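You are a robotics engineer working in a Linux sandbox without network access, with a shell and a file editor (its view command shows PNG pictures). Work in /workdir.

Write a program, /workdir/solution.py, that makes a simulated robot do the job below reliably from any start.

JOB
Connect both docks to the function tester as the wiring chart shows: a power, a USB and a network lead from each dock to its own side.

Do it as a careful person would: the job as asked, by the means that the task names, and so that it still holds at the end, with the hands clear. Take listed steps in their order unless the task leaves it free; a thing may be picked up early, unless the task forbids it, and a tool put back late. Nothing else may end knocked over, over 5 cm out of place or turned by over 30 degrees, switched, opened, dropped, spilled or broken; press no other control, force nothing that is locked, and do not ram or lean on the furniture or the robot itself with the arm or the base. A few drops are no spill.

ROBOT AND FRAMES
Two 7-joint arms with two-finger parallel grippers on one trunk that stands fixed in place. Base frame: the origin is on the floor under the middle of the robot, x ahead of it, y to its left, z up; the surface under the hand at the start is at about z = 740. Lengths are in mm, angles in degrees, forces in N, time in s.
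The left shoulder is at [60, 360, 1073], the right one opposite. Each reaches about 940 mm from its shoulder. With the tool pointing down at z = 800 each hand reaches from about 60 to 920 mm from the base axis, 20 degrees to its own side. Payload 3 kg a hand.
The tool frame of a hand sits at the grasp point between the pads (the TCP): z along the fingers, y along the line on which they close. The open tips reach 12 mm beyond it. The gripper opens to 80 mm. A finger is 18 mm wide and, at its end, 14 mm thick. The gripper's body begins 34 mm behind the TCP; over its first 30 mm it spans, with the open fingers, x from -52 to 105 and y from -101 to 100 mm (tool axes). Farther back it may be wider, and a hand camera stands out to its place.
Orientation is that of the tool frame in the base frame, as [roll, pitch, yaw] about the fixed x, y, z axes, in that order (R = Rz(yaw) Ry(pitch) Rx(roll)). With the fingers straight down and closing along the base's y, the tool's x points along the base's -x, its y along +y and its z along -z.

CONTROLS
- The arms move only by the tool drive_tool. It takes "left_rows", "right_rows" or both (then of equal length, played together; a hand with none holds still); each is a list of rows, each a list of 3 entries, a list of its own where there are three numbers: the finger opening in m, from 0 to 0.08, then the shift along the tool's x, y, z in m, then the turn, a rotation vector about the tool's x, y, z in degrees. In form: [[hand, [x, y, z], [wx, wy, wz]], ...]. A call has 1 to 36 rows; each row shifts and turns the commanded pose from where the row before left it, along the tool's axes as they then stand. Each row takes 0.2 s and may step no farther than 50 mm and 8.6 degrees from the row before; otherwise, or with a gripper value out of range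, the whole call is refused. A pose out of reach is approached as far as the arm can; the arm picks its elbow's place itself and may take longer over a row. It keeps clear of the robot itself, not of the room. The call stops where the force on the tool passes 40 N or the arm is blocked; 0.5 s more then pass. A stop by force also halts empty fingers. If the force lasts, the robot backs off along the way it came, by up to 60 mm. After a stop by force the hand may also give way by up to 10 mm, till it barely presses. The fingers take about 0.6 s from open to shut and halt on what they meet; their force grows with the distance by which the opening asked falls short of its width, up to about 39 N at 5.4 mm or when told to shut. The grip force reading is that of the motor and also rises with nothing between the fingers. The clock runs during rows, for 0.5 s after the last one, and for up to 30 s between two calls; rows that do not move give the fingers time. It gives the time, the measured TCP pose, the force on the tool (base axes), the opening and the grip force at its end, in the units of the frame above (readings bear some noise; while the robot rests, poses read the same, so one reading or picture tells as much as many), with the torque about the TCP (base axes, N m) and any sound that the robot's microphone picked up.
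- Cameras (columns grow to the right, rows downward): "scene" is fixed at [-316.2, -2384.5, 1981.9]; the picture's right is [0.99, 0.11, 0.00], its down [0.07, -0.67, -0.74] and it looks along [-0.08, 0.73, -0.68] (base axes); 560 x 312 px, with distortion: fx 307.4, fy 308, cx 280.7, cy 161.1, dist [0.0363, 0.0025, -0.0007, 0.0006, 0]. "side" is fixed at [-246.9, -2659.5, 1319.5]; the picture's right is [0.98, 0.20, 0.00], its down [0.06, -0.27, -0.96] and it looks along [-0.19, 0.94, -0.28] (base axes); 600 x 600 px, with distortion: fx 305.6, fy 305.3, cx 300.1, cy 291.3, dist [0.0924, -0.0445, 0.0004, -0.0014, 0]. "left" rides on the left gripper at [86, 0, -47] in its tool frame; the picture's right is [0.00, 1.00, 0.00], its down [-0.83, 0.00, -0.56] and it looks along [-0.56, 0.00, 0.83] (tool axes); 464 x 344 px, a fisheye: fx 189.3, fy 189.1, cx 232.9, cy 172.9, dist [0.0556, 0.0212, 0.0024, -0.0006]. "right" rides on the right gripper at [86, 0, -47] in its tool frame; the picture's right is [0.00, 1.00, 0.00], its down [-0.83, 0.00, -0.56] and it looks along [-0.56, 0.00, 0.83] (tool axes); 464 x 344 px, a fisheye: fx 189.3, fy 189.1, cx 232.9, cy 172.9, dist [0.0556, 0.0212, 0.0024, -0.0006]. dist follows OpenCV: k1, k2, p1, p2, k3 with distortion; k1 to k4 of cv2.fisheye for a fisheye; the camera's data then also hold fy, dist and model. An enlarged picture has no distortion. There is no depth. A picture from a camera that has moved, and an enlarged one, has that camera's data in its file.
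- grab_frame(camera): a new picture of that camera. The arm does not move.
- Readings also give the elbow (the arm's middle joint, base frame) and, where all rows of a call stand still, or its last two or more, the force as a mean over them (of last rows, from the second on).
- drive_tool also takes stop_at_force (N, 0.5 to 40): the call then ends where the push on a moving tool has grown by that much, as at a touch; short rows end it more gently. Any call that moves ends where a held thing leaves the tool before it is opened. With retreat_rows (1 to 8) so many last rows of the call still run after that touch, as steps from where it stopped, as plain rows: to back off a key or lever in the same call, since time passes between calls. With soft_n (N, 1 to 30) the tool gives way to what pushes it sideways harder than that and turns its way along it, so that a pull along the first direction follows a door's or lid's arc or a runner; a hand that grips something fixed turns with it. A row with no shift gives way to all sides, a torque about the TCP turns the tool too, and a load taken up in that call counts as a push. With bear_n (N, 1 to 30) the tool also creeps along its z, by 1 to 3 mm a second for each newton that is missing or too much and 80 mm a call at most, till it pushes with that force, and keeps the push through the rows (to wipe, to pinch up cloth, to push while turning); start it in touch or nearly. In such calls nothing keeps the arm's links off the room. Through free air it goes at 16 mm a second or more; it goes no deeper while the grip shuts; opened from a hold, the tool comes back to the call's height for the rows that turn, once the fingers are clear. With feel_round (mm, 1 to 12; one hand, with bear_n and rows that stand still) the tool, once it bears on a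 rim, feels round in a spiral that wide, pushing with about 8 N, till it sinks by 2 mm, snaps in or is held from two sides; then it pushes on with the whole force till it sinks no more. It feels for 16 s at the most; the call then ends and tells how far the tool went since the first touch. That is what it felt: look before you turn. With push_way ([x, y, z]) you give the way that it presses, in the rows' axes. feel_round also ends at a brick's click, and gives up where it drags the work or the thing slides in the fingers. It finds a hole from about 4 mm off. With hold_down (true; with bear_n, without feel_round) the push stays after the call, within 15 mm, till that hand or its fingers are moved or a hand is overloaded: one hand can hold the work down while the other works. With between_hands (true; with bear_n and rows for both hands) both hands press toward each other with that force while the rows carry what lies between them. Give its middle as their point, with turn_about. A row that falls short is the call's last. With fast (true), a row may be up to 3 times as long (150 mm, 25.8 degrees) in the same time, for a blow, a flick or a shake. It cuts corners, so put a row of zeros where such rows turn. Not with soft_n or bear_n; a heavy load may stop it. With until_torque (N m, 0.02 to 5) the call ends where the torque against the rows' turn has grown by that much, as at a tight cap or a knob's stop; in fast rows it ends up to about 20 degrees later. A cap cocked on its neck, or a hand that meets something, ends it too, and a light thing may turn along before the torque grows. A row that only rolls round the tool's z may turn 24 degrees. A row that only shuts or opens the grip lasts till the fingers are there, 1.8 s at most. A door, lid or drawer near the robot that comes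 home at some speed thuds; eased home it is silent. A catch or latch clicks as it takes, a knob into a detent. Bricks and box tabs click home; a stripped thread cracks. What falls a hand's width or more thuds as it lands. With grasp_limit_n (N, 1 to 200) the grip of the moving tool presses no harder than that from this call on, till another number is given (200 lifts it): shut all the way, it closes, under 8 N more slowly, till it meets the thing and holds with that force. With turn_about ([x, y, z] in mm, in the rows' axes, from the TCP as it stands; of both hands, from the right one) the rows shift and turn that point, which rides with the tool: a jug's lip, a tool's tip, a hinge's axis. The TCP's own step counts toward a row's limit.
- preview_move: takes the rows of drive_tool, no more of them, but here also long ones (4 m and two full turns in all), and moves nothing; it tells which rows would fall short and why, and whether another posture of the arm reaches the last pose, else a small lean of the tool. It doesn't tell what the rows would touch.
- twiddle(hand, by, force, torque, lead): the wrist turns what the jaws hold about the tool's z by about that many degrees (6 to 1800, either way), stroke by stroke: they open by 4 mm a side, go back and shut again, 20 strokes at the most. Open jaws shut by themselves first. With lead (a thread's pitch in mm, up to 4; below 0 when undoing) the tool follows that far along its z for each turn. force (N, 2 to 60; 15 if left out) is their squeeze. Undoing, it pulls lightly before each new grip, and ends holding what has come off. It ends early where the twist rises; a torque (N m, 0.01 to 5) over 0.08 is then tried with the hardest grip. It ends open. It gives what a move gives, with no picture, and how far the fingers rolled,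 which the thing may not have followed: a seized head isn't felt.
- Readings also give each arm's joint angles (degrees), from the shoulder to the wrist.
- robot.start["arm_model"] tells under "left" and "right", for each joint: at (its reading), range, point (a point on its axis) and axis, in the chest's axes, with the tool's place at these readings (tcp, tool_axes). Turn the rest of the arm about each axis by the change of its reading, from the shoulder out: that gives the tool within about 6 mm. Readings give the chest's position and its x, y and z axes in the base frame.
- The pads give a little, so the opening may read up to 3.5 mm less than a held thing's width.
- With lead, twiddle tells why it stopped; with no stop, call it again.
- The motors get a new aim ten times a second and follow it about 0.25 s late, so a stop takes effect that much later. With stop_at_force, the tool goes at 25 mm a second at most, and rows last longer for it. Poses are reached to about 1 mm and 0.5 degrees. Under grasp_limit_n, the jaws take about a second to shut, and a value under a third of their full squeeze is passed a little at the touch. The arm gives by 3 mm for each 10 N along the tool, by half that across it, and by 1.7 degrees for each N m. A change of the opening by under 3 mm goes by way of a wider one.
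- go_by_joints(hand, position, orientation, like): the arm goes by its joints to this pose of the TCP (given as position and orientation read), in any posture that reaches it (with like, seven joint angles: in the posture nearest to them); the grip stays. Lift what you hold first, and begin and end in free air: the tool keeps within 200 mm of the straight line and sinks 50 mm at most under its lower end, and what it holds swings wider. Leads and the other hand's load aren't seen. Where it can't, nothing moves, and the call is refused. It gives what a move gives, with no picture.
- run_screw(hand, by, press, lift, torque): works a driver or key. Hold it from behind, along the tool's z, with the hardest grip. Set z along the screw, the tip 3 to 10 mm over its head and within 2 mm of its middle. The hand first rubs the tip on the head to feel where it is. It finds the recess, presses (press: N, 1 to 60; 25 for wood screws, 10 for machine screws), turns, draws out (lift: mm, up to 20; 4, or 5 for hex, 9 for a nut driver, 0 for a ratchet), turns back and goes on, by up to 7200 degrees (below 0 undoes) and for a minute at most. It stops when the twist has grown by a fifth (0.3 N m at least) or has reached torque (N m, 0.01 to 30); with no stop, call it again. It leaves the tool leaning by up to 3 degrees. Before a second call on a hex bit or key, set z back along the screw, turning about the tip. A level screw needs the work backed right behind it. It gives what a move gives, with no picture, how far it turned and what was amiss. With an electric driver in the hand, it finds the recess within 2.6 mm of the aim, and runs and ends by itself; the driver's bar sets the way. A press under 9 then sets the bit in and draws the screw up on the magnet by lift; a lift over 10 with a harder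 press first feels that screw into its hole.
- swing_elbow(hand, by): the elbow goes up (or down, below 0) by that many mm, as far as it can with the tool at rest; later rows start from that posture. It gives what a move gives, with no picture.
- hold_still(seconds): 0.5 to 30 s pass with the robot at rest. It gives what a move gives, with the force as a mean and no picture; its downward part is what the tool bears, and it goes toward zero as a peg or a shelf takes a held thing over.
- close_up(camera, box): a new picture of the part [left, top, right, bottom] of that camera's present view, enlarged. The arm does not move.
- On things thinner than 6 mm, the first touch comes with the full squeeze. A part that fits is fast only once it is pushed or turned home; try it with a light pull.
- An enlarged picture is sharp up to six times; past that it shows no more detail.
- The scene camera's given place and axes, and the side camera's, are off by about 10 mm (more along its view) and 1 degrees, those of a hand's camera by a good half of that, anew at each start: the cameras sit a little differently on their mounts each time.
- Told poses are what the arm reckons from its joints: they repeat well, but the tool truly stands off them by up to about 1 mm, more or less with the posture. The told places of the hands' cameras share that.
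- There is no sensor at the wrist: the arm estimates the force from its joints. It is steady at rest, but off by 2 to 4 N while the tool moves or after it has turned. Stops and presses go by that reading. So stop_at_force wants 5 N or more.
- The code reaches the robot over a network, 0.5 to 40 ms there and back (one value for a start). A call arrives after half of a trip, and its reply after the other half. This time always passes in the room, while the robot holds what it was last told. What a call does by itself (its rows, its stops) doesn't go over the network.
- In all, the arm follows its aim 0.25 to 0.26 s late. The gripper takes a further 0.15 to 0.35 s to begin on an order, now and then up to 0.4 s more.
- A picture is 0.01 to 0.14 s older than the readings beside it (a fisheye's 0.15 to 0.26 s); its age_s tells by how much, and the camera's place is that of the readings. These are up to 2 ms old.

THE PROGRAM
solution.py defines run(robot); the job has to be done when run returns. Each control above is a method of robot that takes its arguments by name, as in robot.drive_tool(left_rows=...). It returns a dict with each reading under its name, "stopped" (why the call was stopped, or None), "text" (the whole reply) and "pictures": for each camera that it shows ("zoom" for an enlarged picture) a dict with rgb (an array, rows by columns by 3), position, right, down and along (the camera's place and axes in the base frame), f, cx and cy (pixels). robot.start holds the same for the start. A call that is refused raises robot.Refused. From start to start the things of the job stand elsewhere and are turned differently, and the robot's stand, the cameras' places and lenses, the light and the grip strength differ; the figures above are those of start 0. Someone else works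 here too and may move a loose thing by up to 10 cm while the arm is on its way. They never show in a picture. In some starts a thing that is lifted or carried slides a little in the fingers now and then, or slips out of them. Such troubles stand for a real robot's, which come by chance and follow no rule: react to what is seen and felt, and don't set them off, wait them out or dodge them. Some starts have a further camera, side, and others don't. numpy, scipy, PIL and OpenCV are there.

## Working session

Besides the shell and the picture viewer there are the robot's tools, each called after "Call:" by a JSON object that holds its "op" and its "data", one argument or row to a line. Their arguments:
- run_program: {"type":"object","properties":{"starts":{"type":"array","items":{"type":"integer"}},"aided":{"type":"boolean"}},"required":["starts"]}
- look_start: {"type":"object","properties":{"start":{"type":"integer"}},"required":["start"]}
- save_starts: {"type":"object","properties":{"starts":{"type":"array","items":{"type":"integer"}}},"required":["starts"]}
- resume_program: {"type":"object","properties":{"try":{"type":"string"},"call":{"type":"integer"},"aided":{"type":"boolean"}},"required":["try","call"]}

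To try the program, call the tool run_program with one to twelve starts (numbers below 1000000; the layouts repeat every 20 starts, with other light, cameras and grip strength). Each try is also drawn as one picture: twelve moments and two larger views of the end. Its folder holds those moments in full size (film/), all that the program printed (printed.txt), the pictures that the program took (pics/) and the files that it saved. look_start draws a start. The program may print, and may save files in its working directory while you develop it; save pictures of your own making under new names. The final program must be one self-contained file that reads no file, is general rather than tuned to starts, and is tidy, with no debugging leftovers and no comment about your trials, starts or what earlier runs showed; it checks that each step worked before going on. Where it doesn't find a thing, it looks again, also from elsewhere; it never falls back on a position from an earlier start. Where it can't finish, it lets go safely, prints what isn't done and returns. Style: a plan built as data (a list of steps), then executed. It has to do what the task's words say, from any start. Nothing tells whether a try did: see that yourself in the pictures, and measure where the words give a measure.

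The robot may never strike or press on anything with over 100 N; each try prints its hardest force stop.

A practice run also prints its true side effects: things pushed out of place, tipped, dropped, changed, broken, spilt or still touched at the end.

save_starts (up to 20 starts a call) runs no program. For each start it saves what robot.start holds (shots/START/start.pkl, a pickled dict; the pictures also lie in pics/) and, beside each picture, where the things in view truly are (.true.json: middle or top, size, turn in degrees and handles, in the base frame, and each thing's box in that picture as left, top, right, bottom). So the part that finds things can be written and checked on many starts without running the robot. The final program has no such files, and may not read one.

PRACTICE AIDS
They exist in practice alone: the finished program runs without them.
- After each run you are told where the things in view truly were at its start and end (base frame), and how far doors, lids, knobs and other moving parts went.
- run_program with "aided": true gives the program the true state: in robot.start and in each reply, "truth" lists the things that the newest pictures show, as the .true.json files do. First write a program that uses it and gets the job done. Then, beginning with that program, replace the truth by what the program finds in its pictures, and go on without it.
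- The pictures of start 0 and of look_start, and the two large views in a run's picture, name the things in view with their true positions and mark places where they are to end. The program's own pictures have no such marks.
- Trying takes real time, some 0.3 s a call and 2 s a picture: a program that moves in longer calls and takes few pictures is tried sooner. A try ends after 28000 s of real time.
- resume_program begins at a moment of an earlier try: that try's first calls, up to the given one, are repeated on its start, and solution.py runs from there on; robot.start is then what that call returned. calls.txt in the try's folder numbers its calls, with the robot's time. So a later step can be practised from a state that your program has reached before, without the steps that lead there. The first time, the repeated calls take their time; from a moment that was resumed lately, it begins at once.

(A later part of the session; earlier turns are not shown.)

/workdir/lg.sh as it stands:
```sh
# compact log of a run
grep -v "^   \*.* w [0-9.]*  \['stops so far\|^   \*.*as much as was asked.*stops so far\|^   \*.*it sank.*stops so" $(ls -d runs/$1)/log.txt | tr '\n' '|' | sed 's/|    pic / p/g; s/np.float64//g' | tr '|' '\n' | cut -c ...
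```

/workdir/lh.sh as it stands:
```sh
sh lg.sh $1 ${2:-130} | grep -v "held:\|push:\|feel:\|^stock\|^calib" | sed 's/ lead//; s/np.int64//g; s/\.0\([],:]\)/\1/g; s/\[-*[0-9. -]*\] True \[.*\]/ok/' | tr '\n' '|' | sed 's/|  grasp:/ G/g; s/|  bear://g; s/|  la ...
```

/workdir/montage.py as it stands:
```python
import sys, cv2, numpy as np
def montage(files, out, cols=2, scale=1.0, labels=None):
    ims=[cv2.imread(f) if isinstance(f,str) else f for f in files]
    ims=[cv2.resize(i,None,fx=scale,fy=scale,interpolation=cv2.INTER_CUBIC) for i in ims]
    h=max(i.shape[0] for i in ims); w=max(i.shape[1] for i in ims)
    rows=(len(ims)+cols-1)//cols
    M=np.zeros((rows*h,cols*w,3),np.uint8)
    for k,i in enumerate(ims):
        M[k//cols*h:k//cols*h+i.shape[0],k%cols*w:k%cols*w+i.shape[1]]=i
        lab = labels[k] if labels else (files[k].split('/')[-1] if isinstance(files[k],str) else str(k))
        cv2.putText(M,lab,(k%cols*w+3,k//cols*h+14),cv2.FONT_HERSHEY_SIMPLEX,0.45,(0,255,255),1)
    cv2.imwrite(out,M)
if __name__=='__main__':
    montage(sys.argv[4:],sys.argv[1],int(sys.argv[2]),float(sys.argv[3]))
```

```bash
cd /workdir; sh lh.sh 020_start14 | cut -c1-260 | head -120
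```

```text
    pic 11 p16 p21 p27 p35 p40 p44 p48
berth right power -80 -154
berth right network -90 -256
berth right USB -160 -50
berth left network -140 139
berth left USB -70 316
berth left power -160 56
unhook right USB Crossing(mine=(17), theirs=(21), on_top=np.True_) p128
  move right USB (-79,-20 -15° 0.90) by 17.0 at 4.0 G cost 0.0 open 29 yaw -15 z 0.1 width 16.4 L (-118,57 10° 1.38) p146
== right USB [-68, -220] (-94,-68 -18° 1.38) (-119,58 12° 1.40) p150
== right power [-104, -184] (-56,-183 0° 1.40) (-57,-131 0° 1.40) p153
  move right power (-57,-183 1° 0.98) by 12.0 at 4.0 G cost 0.0 open 24 yaw 1 z 0.0 width 11.2 L (-80,-180 0° 0.98) p169
== right power [-104, -184] (-80,-181 0° 1.40) (-58,-132 0° 1.39) p172
  move right power (-58,-131 3° 0.98) by 12.0 at 4.0 G cost 0.0 open 24 yaw 3 z 0.8 width 11.2 L (-80,-128 0° 0.98) p188
== right power [-104, -184] (-79,-180 0° 1.40) (-80,-128 0° 1.40) p192
== right network [-32, -256] (23,-367 -30° 1.40) (50,-323 -30° 1.40) p196
  move right network (50,-323 -33° 0.99) by 15.0 at 4.0 G cost 4.9 open 54 yaw 99 z -0.9 width 14.3 L (-53,-296 -1° 0.99) p224
== right network [-32, -256] (20,-370 6° 1.40) (-52,-297 0° 1.40) p228
  move right network (19,-370 4° 0.98) by 15.0 at 4.0 G cost 1.5 open 31 yaw 16 z -0.1 width 14.3 L (-66,-339 0° 0.98) p249
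== right network [-32, -256] (-61,-338 24° 1.40) (-60,-301 6° 1.40) p252
  move right network (-60,-301 3° 0.99) by 4.0 at 32.0 G cost 2.2 open 16 yaw 5 z 0.4 width 4.2 L (-90,-230 0° 0.99) p269
== right network [-32, -256] (-57,-333 -6° 1.40) (-88,-229 0° 1.40) p273
  move right network (-58,-333 -4° 0.99) by 15.0 at 4.0 G cost 0.0 open 27 yaw -4 z 0.7 width 14.3 L (-90,-282 0° 0.99) p291
== right network [-32, -256] (-88,-282 6° 1.40) (-89,-229 0° 1.40) p297
== left USB [68, 220] (-149,240 24° 1.39) (-171,287 24° 1.39) p300
  move left USB (-171,287 24° 0.99) by 17.0 at 4.0
  refused hop [353.8  294.83 890.91] [353.8  294.83 829.33] [-24.9 -14.5  48.1 172.8  32.1  19.1  16.1] [-51.83   5.33  49.92 168.
  refused hop [353.8  294.83 890.91] [353.8  294.83 808.8 ] [-32.1  -7.2  53.9 173.8  24.2   9.2  22.3] [-51.83   5.33  49.92 168. G cost 0.0 open 29 yaw 24 z 0.3 width 16.4 L (-69,337 0° 0.99)
  refused hop [353.8  294.83 808.8 ] [374.1  305.29 808.8 ] [-131.3   -2.5  136.3  172.7  -34.6    1.5   63.9] [  8.08  10.35  -4.
== left USB [68, 220] (-137,238 -36° 1.37) (-68,337 0° 1.37) p332
  move left USB (-139,239 -37° 0.89) by 17.0 at 4.0 G cost 0.0 open 29 yaw -37 z 0.4 width 16.4 L (-69,291 0° 0.89) p355
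== left USB [68, 220] (-69,290 0° 1.37) (-69,336 -6° 1.35) p360
== left power [104, 184] (-59,35 12° 1.40) (-62,86 6° 1.40) p363
  move left power (-60,35 11° 0.98) by 12.0 at 4.0 G cost 0.0 open 24 yaw 11 z 0.0 width 11.2 L (-147,15 0° 0.98) p380
== left power [104, 184] (-146,14 0° 1.40) (-68,84 0° 1.40) p384
  move left power (-69,84 1° 0.98) by 12.0 at 4.0 G cost 0.0 open 24 yaw 1 z 0.7 width 11.2 L (-175,75 0° 0.98) p402
== left power [104, 184] (-144,15 -12° 1.40) (-175,74 0° 1.40) p405
  move left power (-145,15 -11° 0.98) by 12.0 at 4.0 G cost 0.0 open 24 yaw -11 z 0.5 width 11.2 L (-159,15 0° 0.98) p423
== left power [104, 184] (-159,13 0° 1.40) (-175,74 6° 1.40) p432
== right USB [-68, -220] (-94,-69 -18° 1.39) (-119,56 12° 1.40) p436
  move right USB (-119,57 14° 0.95) by 17.0 at 4.0 G cost 0.0 open 29 yaw 14 z 0.4 width 16.4 L (-160,-24 0° 0.95) p453
== right USB [-68, -220] (-113,-60 -12° 1.38) (-155,-24 -18° 1.39) p456
  move right USB (-114,-61 -12° 0.92) by 17.0 at 4.0 G cost 0.0 open 29 yaw -12 z 0.3 width 16.4 L (-160,-76 0° 0.92) p473
== right USB [-68, -220] (-159,-75 0° 1.38) (-149,-28 -6° 1.40) p481
== left power [104, 184] (-160,14 6° 1.40) (-174,75 6° 1.40) p484
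  move left power (-160,13 4° 0.98) by 12.0 at 4.0 G cost 0.0 open 24 yaw 4 z 0.2 width 11.2 L (-159,31 0° 0.98) p501
== left power [104, 184] (-159,30 0° 1.40) (-175,74 6° 1.40) p509
== right power [-104, -184] (-79,-180 0° 1.40) (-81,-127 0° 1.40) p512
 plug (-80,-128 -0° 0.98) -> -104.0 0.0 G cost 0.0 open 24 yaw -0 z -0.5 width 11.5 p525 p527 p529 ok p542
== right power [-184] (-76,-180 -18° 1.40) p545
 plug (-76,-180 -18° 0.99) -> -184.0 0.0 G cost 0.0 open 24 yaw -18 z -0.5 width 11.5 p556 p558 p560 ok p572
== right network [-32, -256] (-89,-283 6° 1.40) (-89,-230 0° 1.40) p575
 plug (-89,-230 -0° 0.99) -> -32.0 0.0 G cost 0.0 open 27 yaw -0 z -0.6 width 14.3 p588 p590 p592 ok p604
== right network [-256] (-81,-267 -54° 1.40) p607
 plug (-82,-267 -57° 0.99) -> -256.0 1.0 G cost 1.0 open 33 yaw -41 z -0.6 width 14.3 p621 p623 p625 ok p638
== right USB [-68, -220] (-157,-75 -12° 1.37) (-149,-27 -6° 1.40) p641
 plug (-159,-75 -11° 0.94) -> -220.0 0.0 G cost 0.0 open 29 yaw -11 z -0.7 width 16.1 p653 p655 p657 ok p669
== right USB [-68] (-99,-22 54° 1.40) p672
 plug (-98,-23 53° 0.99) -> -68.0 0.0 G cost 0.0 open 29 yaw 53 z -0.3 width 16.4 p684 p686 p688 ok p700 p704
inspect {-104: (-0.5), -32: (-0.5), -68: (-0.5), -184: (-0.75), -256: (-0.5), -220: (-0.75)} p712
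== left network [32, 256] (-142,113 0° 1.40) (-143,165 0° 1.40) p715
 plug (-142,166 1° 0.99) -> 256.0 0.0 G cost 0.0 open 27 yaw 1 z -0.3 width 14.3 p727 p729 p731 ok p743
== left network [32] (-131,118 -60° 1.40) p746
 plug (-132,118 -60° 0.99) -> 32.0 0.0 G cost 0.0 open 27 yaw -60 z -0.6 width 14.3 p763 p765 p767 ok p781
== left USB [68, 220] (-68,290 0° 1.36) (-68,336 -6° 1.36) p784
 plug (-70,290 0° 0.96) -> 68.0 0.0 G cost 0.0 open 29 yaw 0 z -0.2 width 16.1 p798 p800 p802 ok p816
== left USB [220] (-68,323 66° 1.36) p819
 plug (-68,321 65° 0.99) -> 220.0 None
  move left USB (-68,321 65° 0.99) by 17.0 at 4.0 G cost 2.2 open 39 yaw 89 z 0.3 width 16.4 L (-74,291 9° 0.99) p840
== left USB [220] (-69,293 42° 1.38) p843
 plug (-70,292 42° 0.98) -> 220.0 0.0 G cost 0.0 open 29 yaw 42 z -0.5 width 16.1 p856 p858 p860 ok p873
== left power [104, 184] (-155,28 102° 1.40) (-183,55 84° 1.40) p876
 plug (-183,56 84° 0.99) -> 184.0 None
  move left power (-183,56 84° 0.99) by 4.0 at 43.0 G cost 2.5 open 16 yaw 82 z 0.1 width 2.8 L (-169,86 2° 0.99) p902
== left power [104, 184] (-145,35 108° 1.40) (-189,76 66° 1.40) p905
 plug (-188,77 67° 0.99) -> 184.0 0.0 G cost 0.0 open 24 yaw 67 z -0.1 width 11.5 p922 p924 p926 ok p940
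== left power [104] (-132,41 108° 1.40) p943
 plug (-132,41 108° 0.98) -> 104.0 0.0 G cost 0.0 open 24 yaw 108 z -0.4 width 11.5 p963 p965 p967 ok
   * 975 l [498.9 113.6 890.7] F [ 1.   1.2 -0.3] w 16.4  ['heard: pop, pop'] p980 p984
inspect {32: (-0.5), 68: (-0.5), 104: (0.0), 256: (-0.75), 220: (-1.0), 184: None} p1002
== left power [184] (-40,183 18° 1.37) p1006
 plug (-42,183 14° 0.99) -> 184.0 0.0 G cost 0.0 open 24 yaw 14 z -0.7 width 11.2 p1019 p1021 p1023 ok
!! 1030 inspect left: not every plug was seen in its seat p1036 p1040
inspect {32: (-0.75), 68: (-0.5), 104: (8.0), 256: (-0.5), 220: (-0.75), 184: (-0.75)}
!! 1052 inspect left: not every plug was seen in its seat p1058 p1062
inspect {32: (-0.5), 68: (-0.75), 104: (7.5), 256: (-0.75), 220: (-1.0), 184: (1.0)} p1091 p1094 p1098 p1102 p1106
== left power [104] (-9,98 -72° 1.09) p1109
 plug (-12,105 -0° 0.98) -> 104.0 None
!! 1109 inspect left: the left power cannot be gripped safely p1112 p1116
inspect {32: (-0.75), 68: (-0.5), 256: (-0.75), 220: (-0.75), 184: (-1.0)} p1120
== left power [104] (-15,103 6° 1.09) p1123
 plug (-11,104 -0° 0.98) -> 104.0 None
!! 1123 inspect left: the left power cannot be gripped safely p1126 p1130
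inspect {32: (-0.75), 68: (-0.5), 256: (-0.5), 220: (-0.75), 184: (-0.75)} p1134
== left power [104] (-14,104 6° 1.12) p1137
 plug (-11,104 0° 0.98) -> 104.0 None
!! 1137 inspect left: the left power cannot be gripped safely p1147 p1151
inspect {-104: (-1.0), -32: (-0.75), -68: None, -184: (-0.75), -256: (-0.5), -220: (-8.25)} p1166
== right USB [-68] (-45,-73 -66° 1.17) p1170
 plug (-48,-71 -52° 0.86) -> -68.0 None
!! 1170 inspect right: the right USB cannot be gripped safely p1173 p1177
inspect {-104: (-0.75), -32: (-0.5), -184: (-0.75), -256: (-0.5), -220: (-8.75)} p1181
== right USB [-68] (-47,-74 -66° 1.21) p1184
 plug (-47,-71 -53° 0.86) -> -68.0 None
!! 1184 inspect right: the right USB cannot be gripped safely p1187 p1191
inspect {-104: (-0.75), -32: (-0.5), -184: (-0.75), -256: (-0.5), -220: (-8.75)} p1195
== right USB [-68] (-47,-73 -66° 1.21) p1198
 plug (-47,-71 -53° 0.86) -> -68.0 None
!! 1198 inspect right: the right USB cannot be gripped safely p1201 p1205
inspect {-104: (-0.75), -32: (-0.75), -184: (-0.75), -256: (-0.75), -220: (-9.25)} p1209
== right USB [-68] (-46,-75 -66° 1.19) p1212
 plug (-47,-71 -53° 0.86) -> -68.0 None
!! 1212 inspect right: the right USB cannot be gripped safely p1215 p1219
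inspect {-104: (-0.75), -32: (-0.5), -184: (-0.75), -256: (-0.5), -220: (-9.25)} p1223
== right USB [-68] (-47,-73 -66° 1.22) p1226
 plug (-47,-71 -53° 0.86) -> -68.0 None
!! 1226 inspect right: the right USB cannot be gripped safely
!! 1230 Not done: the right USB is not plugged in; the left power lead is not plugged in; inspect left; inspect right
```

View /workdir/runs/020_start14/film.png

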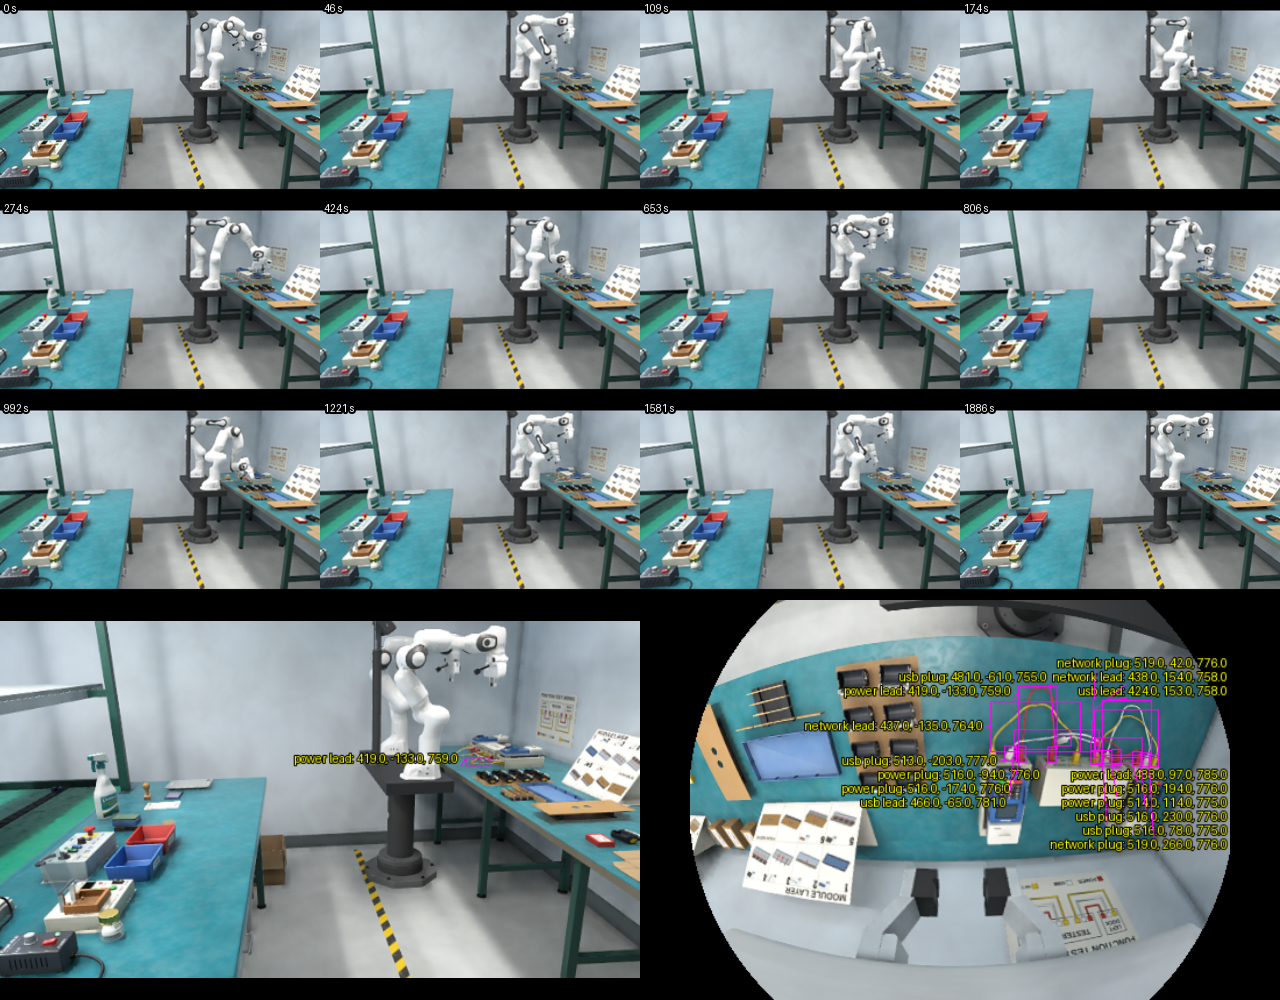

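```bash
cd /workdir && cat pics.py && python3 pics.py 020_start14 3 0.7 146 360 405 432 456 481 509 712 876
```

```text
"""python3 pics.py RUN cols scale call... : montage of the zoom pictures taken at those calls (a-b for ranges)"""
import sys, glob, os, json, cv2, numpy as np
from montage import montage
def table(run):
    D = glob.glob('runs/%s' % run)[0]
    calls = [int(l.split()[1]) for l in open(D + '/log.txt') if l.startswith('    pic')]
    files = sorted(glob.glob(D + '/pics/*_zoom.png'), key=lambda f: int(os.path.basename(f).split('_')[0]))
    return dict(zip(calls, files[len(files) - len(calls):]))
def picture(f):
    p = json.load(open(f[:-4] + '.json'))
    p = {k: (np.array(v) if isinstance(v, list) else v) for k, v in p.items()}
    p['rgb'] = cv2.imread(f)[..., ::-1].copy()
    return p
if __name__ == '__main__':
    T = table(sys.argv[1]); want = []
    for a in sys.argv[4:]:
        lo, hi = (a.split('-') * 2)[:2] if '-' in a else (a, a)
        want += [c for c in T if int(lo) <= c <= int(hi)]
    ims = []
    for c in want:
        im = cv2.imread(T[c]); s = float(sys.argv[3]) * 448 / max(im.shape[:2])
        ims.append(cv2.resize(im, None, fx=s, fy=s, interpolation=cv2.INTER_AREA if s < 1 else cv2.INTER_CUBIC))
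    montage(ims, 'v/a.png', int(sys.argv[2]), 1, [str(c) for c in want])
```

View /workdir/v/a.png

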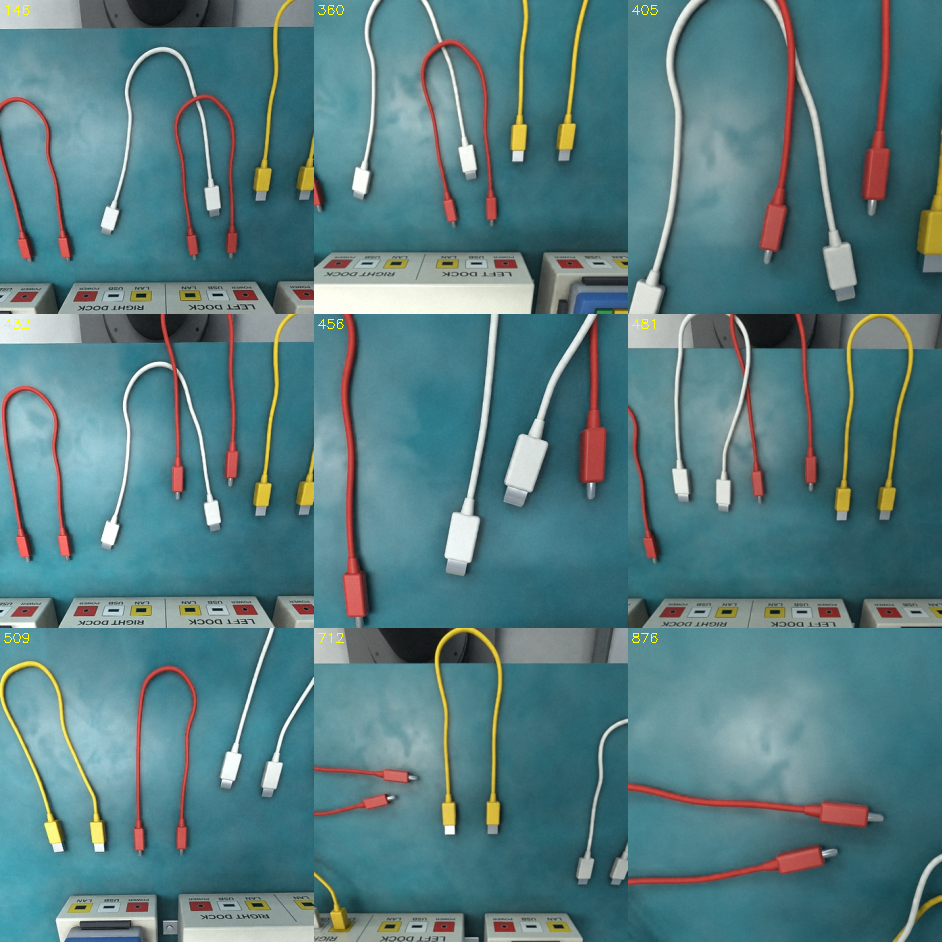

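```bash
cd /workdir && sh lh.sh 020_start1 | cut -c1-230 | head -64; python3 pics.py 020_start1 4 0.62 60-130 
```

```text
    pic 11 p16 p21 p26 p34 p39 p43 p47
berth right power -85 -154
berth right network -90 -256
berth right USB -160 -56
berth left network -80 154
berth left USB -70 316
berth left power -160 56
unhook left network Crossing(mine=(10), theirs=(10), on_top=np.True_) p131
  move left network (-61,182 -31° 0.99) by 15.0 at 4.0 G cost 0.8 open 27 yaw -31 z -0.4 width 14.4 L (-123,262 20° 1.40) p159
== left network [32, 256] (-93,142 -42° 1.40) (-116,266 30° 1.40)
unhook left network Crossing(mine=(16), theirs=(21), on_top=np.True_) p163
  move left network (-94,142 -40° 0.99) by 15.0 at 4.0 G cost 0.0 open 27 yaw -40 z 0.3 width 14.4 L (-183,244 22° 1.40)
  refused hop [372.73 220.63 808.81] [342.55 253.25 808.81] [-20.8   5.8  31.2 166.8 -54.3   5.9  76.4] [-46.84   5.46  53.64 168.
   * 179 l [342.6 252.6 760.6] F [0.9 1.4 1.4] w 14.4 stopped in row 9 (left hand): the arm was blocked (forearm on something out 
   * 180 l [342.7 252.9 760.7] F [0.3 0.3 0.8] w 14.4  ['the left forearm leant on something, up to 12 N']
   * 181 l [342.6 253.2 760.6] F [0.4 0.7 0. ] w 22.4  ['the left forearm leant on something, up to 12 N']
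   * 182 l [342.6 253.5 800.1] F [ 0.4  0.  -1.3] w 22.4  ["left hand out of reach, approached as far as the arm can: row 6 (row 6
== left network [32, 256] (-181,248 12° 1.35) (-116,262 42° 1.40) p195
== left power [104, 184] (-74,36 -12° 1.40) (-62,87 -12° 1.40) p198
  move left power (-63,86 -14° 0.98) by 12.0 at 4.0 G cost 0.0 open 24 yaw -14 z -0.1 width 11.2 L (-159,82 -0° 0.98) p215
== left power [104, 184] (-104,51 -6° 1.40) (-154,84 -12° 1.40) p218
  move left power (-105,50 -8° 0.98) by 12.0 at 4.0 G cost 0.0 open 24 yaw -8 z 0.2 width 11.2 L (-160,30 -0° 0.98) p235
== left power [104, 184] (-160,30 0° 1.40) (-147,77 6° 1.40) p242
== right network [-32, -256] (-134,-297 -36° 1.40) (-104,-254 -36° 1.40) p245
  move right network (-135,-297 -36° 0.99) by 15.0 at 4.0 G cost 0.0 open 27 yaw -36 z 0.6 width 14.4 L (-82,-296 -0° 0.99) p267
== right network [-32, -256] (-82,-296 0° 1.40) (-101,-257 -6° 1.40) p270
  move right network (-102,-258 -9° 0.98) by 15.0 at 4.0 G cost 0.0 open 27 yaw -9 z 0.4 width 14.4 L (-90,-230 -0° 0.98) p287
== right network [-32, -256] (-82,-296 0° 1.40) (-90,-230 0° 1.40) p291
== right USB [-68, -220] (-91,-90 -18° 1.38) (-74,-41 -18° 1.40) p294
  move right USB (-73,-41 -20° 0.90) by 17.0 at 4.0 G cost 0.0 open 29 yaw -20 z 0.7 width 16.3 L (-160,-30 -0° 0.90) p311
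== right USB [-68, -220] (-123,-73 -12° 1.37) (-159,-31 -12° 1.39) p314
  move right USB (-125,-73 -15° 0.92) by 17.0 at 4.0 G cost 0.6 open 29 yaw -15 z 3.3 width 16.0 L (-160,-82 -0° 0.92) p332
== right USB [-68, -220] (-161,-81 0° 1.37) (-158,-31 -6° 1.40) p339
== left USB [68, 220] (-52,245 18° 1.36) (-69,294 12° 1.35) p342
  move left USB (-70,295 14° 0.98) by 17.0 at 4.0 G cost 0.0 open 29 yaw 14 z 0.6 width 16.3 L (-69,342 -0° 0.98) p359
== left USB [68, 220] (-51,245 12° 1.36) (-69,344 24° 1.36) p363
  move left USB (-53,245 16° 0.97) by 17.0 at 4.0 G cost 0.0 open 29 yaw 16 z 0.2 width 16.3 L (-61,306 -0° 0.97) p380
== left USB [68, 220] (-57,306 24° 1.35) (-72,348 30° 1.35) p383
== left network [32, 256] (-115,261 36° 1.40) (-174,271 18° 1.33) p386
  move left network (-116,260 36° 0.99) by 15.0 at 4.0 G cost 1.2 open 20 yaw 36 z 3.0 width 14.4 L (-113,160 -0° 0.99) p407
== left network [32, 256] (-110,157 0° 1.39) (-167,261 42° 1.36) p410
  move left network (-168,260 44° 0.95) by 15.0 at 4.0 G cost 0.9 open 27 yaw 44 z 0.2 width 19.2 p431
== left network [32, 256] (-110,158 0° 1.40) (-167,262 42° 1.37)
!! 431 lay_out left network: the fingers shut to 19.2 mm instead of 15 mm p434
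== left network [32, 256] (-110,157 0° 1.40) (-167,261 42° 1.37) p437
  move left network (-168,260 43° 0.95) by 15.0 at 4.0 G cost 2.2 open 31 yaw 55 z 0.5 width 19.2 p457
== left network [32, 256] (-108,157 0° 1.40) (-168,260 48° 1.34)
!! 457 lay_out left network: the fingers shut to 19.2 mm instead of 15 mm p460
== left network [32, 256] (-108,157 0° 1.40) (-168,260 48° 1.35) p463
  move left network (-169,259 47° 0.95) by 15.0 at 4.0 G cost 4.1 open 36 yaw 23 z 0.2 width 13.4
   * 476 l [358.8 266.5 811.1] F [-0.5 -0.4  0.5] w 21.4  ["left hand out of reach, approached as far as the arm can: row 8 (row 8
== left network [32, 256] (-107,159 -6° 1.40) (-163,262 36° 1.36)
!! 485 lay_out left network: the fingers shut to 13.4 mm instead of 15 mm p488
== left network [32, 256] (-107,159 -6° 1.40) (-164,261 36° 1.35) p491
  move left network (-164,260 38° 0.95) by 4.0 at 50.0 G cost 3.7 open 12 yaw 94 z 6.4 width 2.6 L (-79,201 14° 0.95) p524
== left network [32, 256] (-76,147 -6° 1.40) (-82,213 48° 1.39) p527
  move left network (-83,212 48° 0.96) by 15.0 at 4.0 G cost 0.0 open 27 yaw 48 z -0.1 width 13.4 p543
== left network [32, 256] (-75,147 -6° 1.40) (-81,211 48° 1.40)
!! 543 lay_out left network: the fingers shut to 13.4 mm instead of 15 mm p546
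== left network [32, 256] (-76,147 -6° 1.40) (-81,211 48° 1.40) p549
  move left network (-82,210 46° 0.97) by 15.0 at 4.0 G cost 1.3 open 23 yaw 46 z 0.4 width 13.4 p564
== left network [32, 256] (-76,147 -6° 1.40) (-80,210 42° 1.39)
!! 564 lay_out left network: the fingers shut to 13.4 mm instead of 15 mm p567
== left network [32, 256] (-75,147 -6° 1.40) (-80,209 42° 1.40) p570
```

```bash
cd /workdir && sh lh.sh 020_start1 | cut -c1-200 | sed -n 64,112p; python3 pics.py 020_start1 4 0.62 131 159 163 180-195 339 383 410 488 527 546 
```

```text
== left network [32, 256] (-75,147 -6° 1.40) (-80,209 42° 1.40) p570
  move left network (-81,209 44° 0.96) by 15.0 at 4.0 G cost 3.0 open 20 yaw 44 z 0.1 width 13.4 p584
== left network [32, 256] (-76,147 -6° 1.40) (-79,208 42° 1.40)
!! 584 lay_out left network: the fingers shut to 13.4 mm instead of 15 mm p587
== left network [32, 256] (-75,147 -6° 1.40) (-78,208 42° 1.40) p590
  move left network (-77,147 -6° 0.97) by 4.0 at 32.0 G cost 2.9 open 16 yaw -7 z 4.0 width 2.9 L (-79,128 -0° 0.97) p608
== left network [32, 256] (-78,126 6° 1.40) (-81,206 42° 1.40) p611
  move left network (-82,205 43° 0.96) by 15.0 at 4.0 G cost 0.3 open 27 yaw 43 z 0.7 width 13.8 L (-79,180 -0° 0.96) p630
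== left network [32, 256] (-77,131 -12° 1.40) (-82,184 6° 1.40) p638
== right power [-104, -184] (-98,-186 -30° 1.40) (-71,-142 -36° 1.40) p641
 plug (-72,-141 -39° 0.99) -> -104.0 0.0 G cost 0.0 open 24 yaw -39 z -0.3 width 11.2 p654 p656 p658 ok p670
== right power [-184] (-99,-188 -30° 1.40) p673
 plug (-99,-188 -29° 0.99) -> -184.0 0.0 G cost 0.0 open 24 yaw -29 z -0.4 width 11.2 p685 p687 p689 ok p701
== right network [-32, -256] (-82,-297 0° 1.40) (-90,-230 0° 1.40) p704
 plug (-89,-229 -1° 0.98) -> -32.0 0.0 G cost 0.0 open 27 yaw -1 z -0.0 width 14.4 p717 p719 p721 ok p734
== right network [-256] (-84,-274 -60° 1.40) p737
 plug (-84,-275 -62° 0.99) -> -256.0 1.5 G cost 1.5 open 36 yaw -38 z -0.3 width 14.4 p750 p752 p754 ok p767
== right USB [-68, -220] (-146,-69 0° 1.37) (-158,-32 -6° 1.39) p770
 plug (-147,-69 2° 0.96) -> -220.0 2.6 G cost 2.6 open 22 yaw 2 z -0.9 width 16.3 p782 p784 p786 ok p799
== right USB [-68] (-146,-36 72° 1.40) p802
 plug (-145,-36 71° 0.91) -> -68.0 0.0 G cost 0.0 open 29 yaw 71 z -0.9 width 16.3 p818 p820 p822 ok p835 p839
inspect {-104: (-0.5), -32: (-0.25), -68: (-0.5), -184: (-0.75), -256: (-0.5), -220: (-0.5)} p847
== left network [32, 256] (-77,131 -12° 1.40) (-82,184 6° 1.40) p850
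 plug (-78,131 -13° 0.97) -> 32.0 0.0 G cost 0.0 open 27 yaw -13 z -0.6 width 14.4 p862 p864 p866 ok p879
== left network [256] (-76,122 36° 1.35) p883
 plug (-77,123 36° 0.89) -> 256.0 None
  move left network (-77,123 36° 0.89) by 4.0 at 32.0 G cost 2.3 open 16 yaw 33 z 0.4 width 2.9 L (-114,153 -0° 0.89) p904
== left network [256] (-102,142 30° 1.33) p907
 plug (-105,141 30° 0.88) -> 256.0 None
  move left network (-105,141 30° 0.88) by 4.0 at 32.0 G cost 3.2 open 16 yaw 27 z 5.2 width 2.9 L (-130,155 -0° 0.88) p929
== left network [256] (-126,148 60° 1.30) p932
 plug (-128,148 59° 0.93) -> 256.0 None
  move left network (-128,148 59° 0.93) by 4.0 at 32.0 G cost 3.1 open 16 yaw 55 z 4.4 width 3.2 L (-152,154 -0° 0.93) p956
== left network [256] (-152,140 60° 1.34) p959
 plug (-152,140 63° 0.94) -> 256.0 None
  move left network (-152,140 63° 0.94) by 4.0 at 32.0 G cost 2.2 open 16 yaw 59 z 0.5 width 2.9 L (-176,146 -0° 0.94) p984
   * 985 l [ 418.2   70.  1007. ] F [ 3.5 -1.7 -0.7] w 10.6  ['heard: pop'] p987
== left network [256] (-15,149 12° 1.17) p991
 plug (-18,172 65° 0.90) -> 256.0 None
!! 991 connect left network: the left network lead cannot be gripped safely p994 p998
== left network [256] (-14,107 6° 1.23) p1002
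 plug (-2,132 38° 0.90) -> 256.0 None
  move left network (-2,132 38° 0.90) by 4.0 at 111.0 G cost 5.1 open 16 yaw 9 z 6.0 width 0.0
!! 1009 connect left network: the fingers shut to 0.0 mm instead of 4 mm p1016
== left network [256] (-26,39 -36° 1.39) p1020
 plug (-28,41 -36° 0.97) -> 256.0 None
!! 1020 connect left network: the left network lead cannot be gripped safely p1023
== left network [256] (-30,44 -36° 1.18) p1026
 plug (-27,41 -36° 0.96) -> 256.0 None
```

View /workdir/v/a.png

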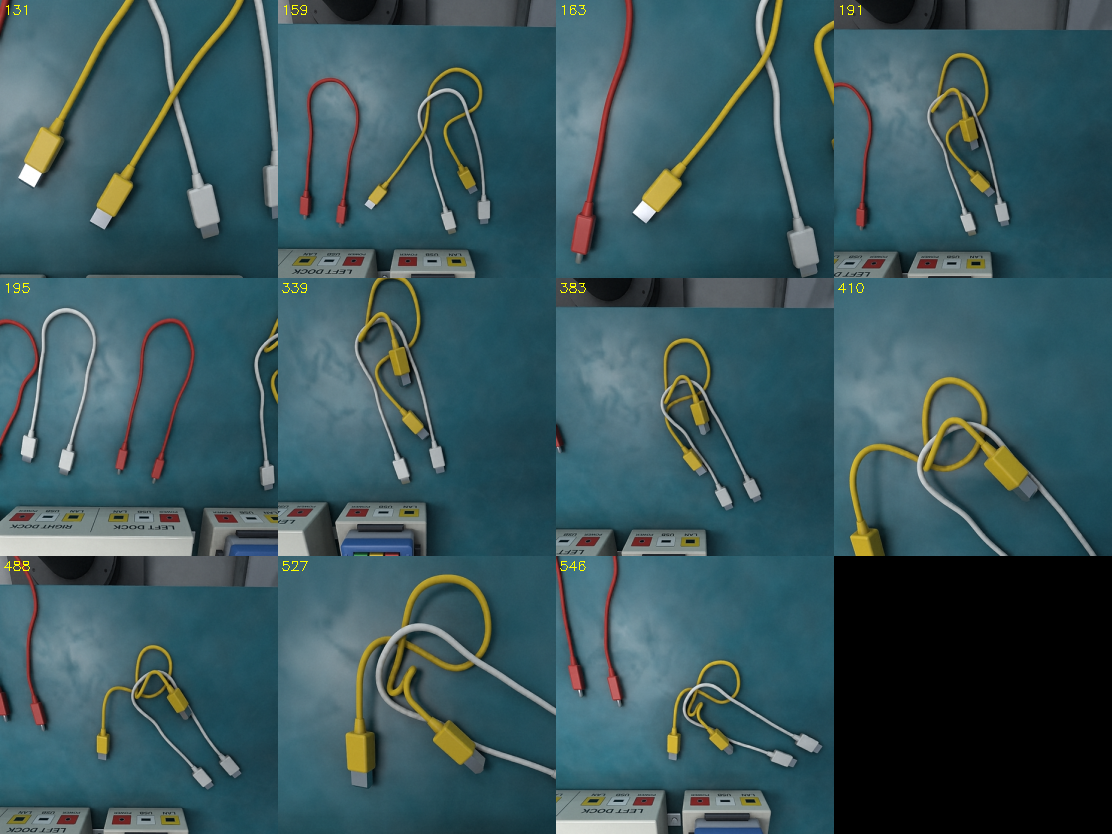

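```bash
cd /workdir && sh lh.sh 020_start17 | cut -c1-200 | sed -n 8,72p; cat src/x_phys.py | head -40; for r in runs/018* runs/019*; do echo $r $(tail -1 $r/printed.txt | cut -c1-100); done
```

```text
== right network [-32, -256] (-136,-297 -30° 1.40) (-109,-252 -30° 1.40) p116
  move right network (-110,-252 -31° 0.99) by 15.0 at 4.0 G cost 0.0 open 27 yaw -31 z 0.2 width 14.2 L (-123,-238 0° 0.99) p134
== right network [-32, -256] (-136,-297 -30° 1.40) (-120,-237 -12° 1.40) p142
== left USB [68, 220] (-167,232 24° 1.35) (-192,278 30° 1.35) p145
  move left USB (-192,277 27° 0.98) by 17.0 at 4.0 G cost 0.0 open 29 yaw 27 z 0.8 width 16.0 L (-149,344 0° 0.98) p164
== left USB [68, 220] (-159,234 -18° 1.35) (-148,342 0° 1.33) p167
  move left USB (-163,236 -18° 0.90) by 17.0 at 4.0 G cost 0.0 open 29 yaw -18 z 0.2 width 16.0 L (-149,292 0° 0.90) p184
== left USB [68, 220] (-145,290 0° 1.33) (-147,342 0° 1.31) p189
== left power [104, 184] (-115,19 6° 1.40) (-122,71 6° 1.40) p192
  move left power (-116,20 8° 0.98) by 12.0 at 4.0 G cost 0.0 open 24 yaw 8 z 0.0 width 11.0 L (-160,26 0° 0.98) p208
== left power [104, 184] (-159,24 0° 1.40) (-126,70 6° 1.40) p211
  move left power (-127,70 5° 0.99) by 12.0 at 4.0 G cost 0.0 open 24 yaw 5 z 0.0 width 11.0 L (-160,78 0° 0.99) p228
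== left power [104, 184] (-158,25 0° 1.40) (-160,77 0° 1.40) p237
== right power [-104, -184] (-77,-205 -6° 1.40) (-60,-152 -6° 1.40) p240
  move right power (-62,-152 -8° 0.99) by 12.0 at 4.0 G cost 0.0 open 24 yaw -8 z 0.4 width 11.0 L (-72,-144 0° 0.99) p256
== right power [-104, -184] (-77,-203 -6° 1.40) (-71,-142 -6° 1.40) p259
  move right power (-78,-204 -7° 0.98) by 12.0 at 4.0
   * 264 r [ 598.7 -192.6  753.8] F [ 0.3  0.8 -1.4] w 24.0 stopped in row 12 (right hand): the force on the tool passed its limit G cost 0.0 open 24 yaw -7 z 1.4 width 11.0 L (-80,-184 0° 0.98) p277
== right power [-104, -184] (-79,-184 0° 1.40) (-70,-142 -6° 1.40) p280
== right USB [-68, -220] (-51,-100 24° 1.37) (-77,-56 30° 1.38) p283
  move right USB (-52,-101 24° 0.94) by 17.0 at 4.0 G cost 0.8 open 33 yaw 12 z 0.2 width 16.1 L (-166,-82 0° 0.94) p299
== right USB [-68, -220] (-160,-73 6° 1.40) (-80,-60 30° 1.37) p303
  move right USB (-81,-59 33° 0.93) by 17.0 at 4.0 G cost 0.0 open 29 yaw 33 z 0.4 width 16.0 L (-160,-30 0° 0.93) p322
== right USB [-68, -220] (-179,-48 12° 1.31) (-152,-24 12° 1.34) p325
  move right USB (-180,-48 11° 0.99) by 17.0 at 4.0 G cost 1.1 open 25 yaw 11 z 4.4 width 15.7 L (-160,-82 0° 0.99) p343
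== right USB [-68, -220] (-161,-81 0° 1.40) (-165,-19 48° 1.40) p346
== right power [-104, -184] (-78,-185 12° 1.40) (-82,-145 12° 1.40) p349
  move right power (-84,-145 12° 0.98) by 12.0 at 4.0 G cost 0.0 open 24 yaw 12 z 0.3 width 11.0 L (-80,-128 0° 0.98) p366
== right power [-104, -184] (-77,-184 6° 1.40) (-79,-127 0° 1.40) p369
== right power [-104, -184] (-77,-184 6° 1.40) (-79,-127 0° 1.40) p372
 plug (-80,-127 1° 0.98) -> -104.0 0.0 G cost 0.0 open 24 yaw 1 z 0.3 width 11.2 p382 p384 p386 ok p398
== right power [-184] (-73,-182 -18° 1.40) p401
 plug (-75,-182 -20° 0.98) -> -184.0 0.0 G cost 0.0 open 24 yaw -20 z 0.2 width 11.2 p411 p413 p415 ok p427
== right network [-32, -256] (-137,-296 -30° 1.40) (-120,-237 -12° 1.40) p430
 plug (-120,-238 -13° 0.99) -> -32.0 0.0
   * 437 r [ 556.  -225.4  755.1] F [-1.1  0.1 -0.6] w 27.1 stopped in row 12 (right hand): the force on the tool passed its limit G cost 0.0 open 27 yaw -13 z 1.0 width 14.2 p443 p445 p447 ok p460
== right network [-256] (-131,-283 -78° 1.40) p463
 plug (-131,-284 -78° 0.99) -> -256.0 0.0 G cost 0.0 open 27 yaw -78 z -0.0 width 14.2 p477 p479 p481 ok p493
== right USB [-68, -220] (-161,-81 0° 1.39) (-164,-19 48° 1.40) p496
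== left power [104, 184] (-158,26 0° 1.40) (-159,78 0° 1.40) p499
== right USB [-68, -220] (-161,-81 0° 1.39) (-164,-19 48° 1.40) p502
 plug (-160,-80 1° 0.99) -> -220.0 0.2 G cost 0.2 open 29 yaw 1 z 1.2 width 16.0 p515 p517 p519 ok p531
== right USB [-68] (-54,-154 108° 1.36) p535
 plug (-57,-152 96° 0.86) -> -68.0 None
  move right USB (-57,-152 96° 0.86) by 4.0 at 117.0 G cost 6.3 open 8 yaw 31 z 4.4 width 0.0
!! 543 connect right USB: the fingers shut to 0.0 mm instead of 4 mm p550
== right USB [-68] (-43,-153 84° 1.36) p553
 plug (-45,-153 76° 0.88) -> -68.0 None
  move right USB (-45,-153 76° 0.88) by 4.0 at 121.0 G cost 6.1 open 12 yaw 46 z 3.4 width 2.9 L (-139,-75 0° 0.88)
   * 566 r [ 457.6 -101.9  808.7] F [-0.9 -1.5  2.7] w 3.0  ['heard: pop'] p576
== right USB [-68] (-135,-115 -6° 1.27) p579
 plug (-138,-115 -7° 0.91) -> -68.0 None
  move right USB (-138,-115 -7° 0.91) by 4.0 at 53.0 G cost 2.8 open 16 yaw -13 z 0.3 width 3.7 L (-146,-77 0° 0.91) p596
== right USB [-68] (-143,-81 0° 1.27) p599
 plug (-144,-80 -3° 0.94) -> -68.0 None
  move right USB (-144,-80 -3° 0.94) by 4.0 at 43.0 G cost 2.5 open 16 yaw -3 z 0.3 width 3.0 L (-144,-68 0° 0.94) p616
== right USB [-68] (-137,-68 6° 1.29) p619
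 plug (-140,-69 3° 0.95) -> -68.0 1.1 G cost 1.1 open 22 yaw 3 z 4.2 width 16.2 p630 p632 p634 ok p647 p651
inspect {-104: (-0.5), -32: (0.0), -68: (0.0), -184: (0.0), -256: (0.0), -220: None} p665 p669
== right USB [-220] (-140,-150 -150° 1.13) p673
 plug (-136,-147 -148° 0.85) -> -220.0 None
  move right USB (-136,-147 -148° 0.85) by 4.0 at 43.0 G cost 5.0 open 24 yaw -125 z 0.7 width 2.6 L (-152,-209 -45° 0.85) p699 p703
== right USB [-220] (-12,-17 72° 1.16) p707
!! 707 inspect right: the plug is no longer where it was p710 p714
inspect {-104: (-0.5), -32: (-0.25), -68: (2.75), -184: (-0.25), -256: (0.0)}

CAL=((260,0,38,15,0,140),(220,25,35,15,0,140),(220,-25,35,15,0,140),(220,0,35,15,20,140),(220,0,35,15,-20,140),(210,0,50,-10,0,140),(170,0,28,20,0,70),(170,0,28,20,0,220))
OUT=[]
def keep(tag,v,a): OUT.append((tag,v.picture,a.mount,a.position,a.rotation,getattr(a,'truth',None))); return v
def truth(a):
    r=a.robot.grab_frame(camera='scene'); a.truth=r.get('truth'); return [t for t in r.get('truth',[]) if 'plug' in t['name']]
def near(T,p):
    T=sorted(T,key=lambda t:np.linalg.norm(t['centre']-p)); return {k:T[0][k] for k in ('centre','yaw','tilt','foot_top_z')} if T and np.linalg.norm(T[0]['centre']-p)<40 else None
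def up(a,z=900): return (np.array([a.aim[0][0],a.aim[0][1],max(a.aim[0][2],z)]),a.aim[1])
def park(a): a.travel(up(a,950),(np.array([380.,a.side*330,1170]),tool_axes()))
def survey(a):
    a.travel((np.array([420.,a.side*60,960]),tool_axes(0,18))); a.settle()
    P=locate_panel(a.look()); views=[]; a.chain.outermost=P.origin[1]+400 if a.side>0 else 520
    for d,y,e,t,r,o in CAL:
        try: a.travel(aimed(P.point(0,a.side*o),d,P.yaw+a.side*y,e,t,a.side*r))
        except Trouble as x: note('skip',x); continue
        a.settle(); w=135 if o==140 else 55
        views.append(a.look_at(P.point(0,a.side*o+np.array([-w,-w,w,w]),np.array([-20,20,-20,20]))))
    a.mount,a.panel=calibrate(views,P,a.side)
def plugs(a,kind):
    P=a.panel; found=[]
    for y in (60,280):
        y*=a.side; a.travel(up(a),aimed(P.point(-190,y,290),0,P.yaw,90,-8)); a.settle()
        v=keep('chart',a.look_at(P.point(np.array([-280,-280,20,20]),y+np.array([-150,150,-150,150]),-30)),a)
        found+=Chart(P,v,(-300,120),(y-220,y+220)).plugs(kind)
    out=[]
    for p in sorted(found,key=lambda p:-p.score):
        if p.score>1.0 and all(np.linalg.norm(p.middle-q.middle)>14 for q in out) and not (P.local(p.middle)[0]>-24 and abs(P.local(p.middle)[1])<283): out.append(p)
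    return out
def around(p,r=32): return p.middle+corners((-r,r),2*r,10)
def do(a,kind,offset):
    P=a.panel; F=plugs(a,kind); note('--',kind.name,offset,[(P.local(p.middle)[:2].round(),p.yaw,round(p.score,2)) for p in F])
    F=sorted(F,key=lambda p:-a.side*p.middle[1])
    p=F[1] if offset<150 else F[0]
    a.travel(aimed(p.middle,190,P.yaw,80,-15)); a.settle(); T=truth(a)
    v=keep('top',a.look_at(around(p)),a); p=fit_plug([v],p,np.array([5,5,.3,10,1,1])); note(' fit',p.middle,round(p.yaw,1),round(p.score,2),near(T,p.middle))
    w=kind.body[1]+12
    for tilt,off in [(20,o) for o in (0,8,-8,16,-16,24,-24)]:
        g=p.middle-4*heading(p.yaw); g[2]=TABLE_Z+14.6; R=tool_axes(p.yaw+off,tilt)
        if clearance(P,FIXTURES,(g,R),w)>2 and a.chain.posture(g,R) is not None and a.chain.posture(g+40*UP,R) is not None: break
runs/018_start0 705 All six leads are plugged in.
runs/018_start1 931 All six leads are plugged in.
runs/018_start14 823 All six leads are plugged in.
runs/018_start15 715 All six leads are plugged in.
runs/018_start16 952 Not done: the left power lead is not plugged in; inspect left
runs/018_start18 1030 Not done: the right network lead is not plugged in; inspect right; inspect right
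runs/018_start2 819 All six leads are plugged in.
runs/018_start6 1309 Not done: the left power lead is not plugged in; the left USB lead is not plugged in; inspect l
runs/019_start12 1006 Not done: the right USB lead is not plugged in; inspect right; inspect right
runs/019_start14 1521 Not done: the right network lead is not plugged in; inspect right
runs/019_start16 714 All six leads are plugged in.
runs/019_start18 888 All six leads are plugged in.
runs/019_start6 756 All six leads are plugged in.
runs/019_start7 833 All six leads are plugged in.
runs/019_start8 633 All six leads are plugged in.
runs/019_start9 614 All six leads are plugged in.
```

```bash
cd /workdir && python3 pics.py 020_start17 4 0.62 237 280 303 325 346 496 531 579; head -30 runs/020_start17/log.txt | cut -c1-200; sed -n 100,125p runs/020_start1/calls.txt | cut -c1-100
```

```text
    pic 12
    pic 15
    pic 20
    pic 25
    pic 30
    pic 34
    pic 38
    pic 42
calibrated 42 [ -1.95   3.1    2.7   -0.49  -0.37  -0.28 679.54   9.91 774.91   0.21] 0.27
    pic 48
    pic 52
    pic 56
    pic 65
    pic 68
    pic 73
    pic 78
    pic 83
    pic 87
    pic 91
    pic 95
calibrated 42 [ -2.46   2.32   5.71  -0.06   0.04  -0.1  679.67  11.36 776.39   0.14] 0.2
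    pic 101
    pic 105
    pic 109
stock right power lead (-60,-152 -6° 1.40) (-77,-205 -6° 1.39)
stock left power lead (-114,18 6° 1.40) (-122,69 6° 1.40)
stock right USB lead (-52,-103 24° 1.38) (-77,-56 30° 1.37)
stock left USB lead (-168,228 24° 1.39) (-190,275 24° 1.33)
stock right network lead (-137,-296 -30° 1.40) (-109,-252 -30° 1.40)
stock left network lead (-148,166 -6° 1.39) (-159,116 -6° 1.40)
100 121.1 s hold_still
101 121.1 s close_up
102 122.7 s go_by_joints
103 124.1 s go_by_joints
104 125.2 s hold_still
105 125.2 s close_up
106 126.2 s go_by_joints
107 127.3 s go_by_joints
108 128.3 s hold_still
109 128.4 s close_up
110 130.5 s drive_tool
111 132.1 s go_by_joints
112 133.3 s go_by_joints
113 134.6 s go_by_joints
114 135.7 s hold_still
115 135.7 s close_up
116 139.9 s go_by_joints
117 141.9 s go_by_joints
118 143.0 s hold_still
119 143.0 s close_up
120 145.4 s go_by_joints
121 146.7 s go_by_joints
122 147.7 s hold_still
123 147.8 s close_up
124 149.8 s go_by_joints
125 150.9 s go_by_joints
```

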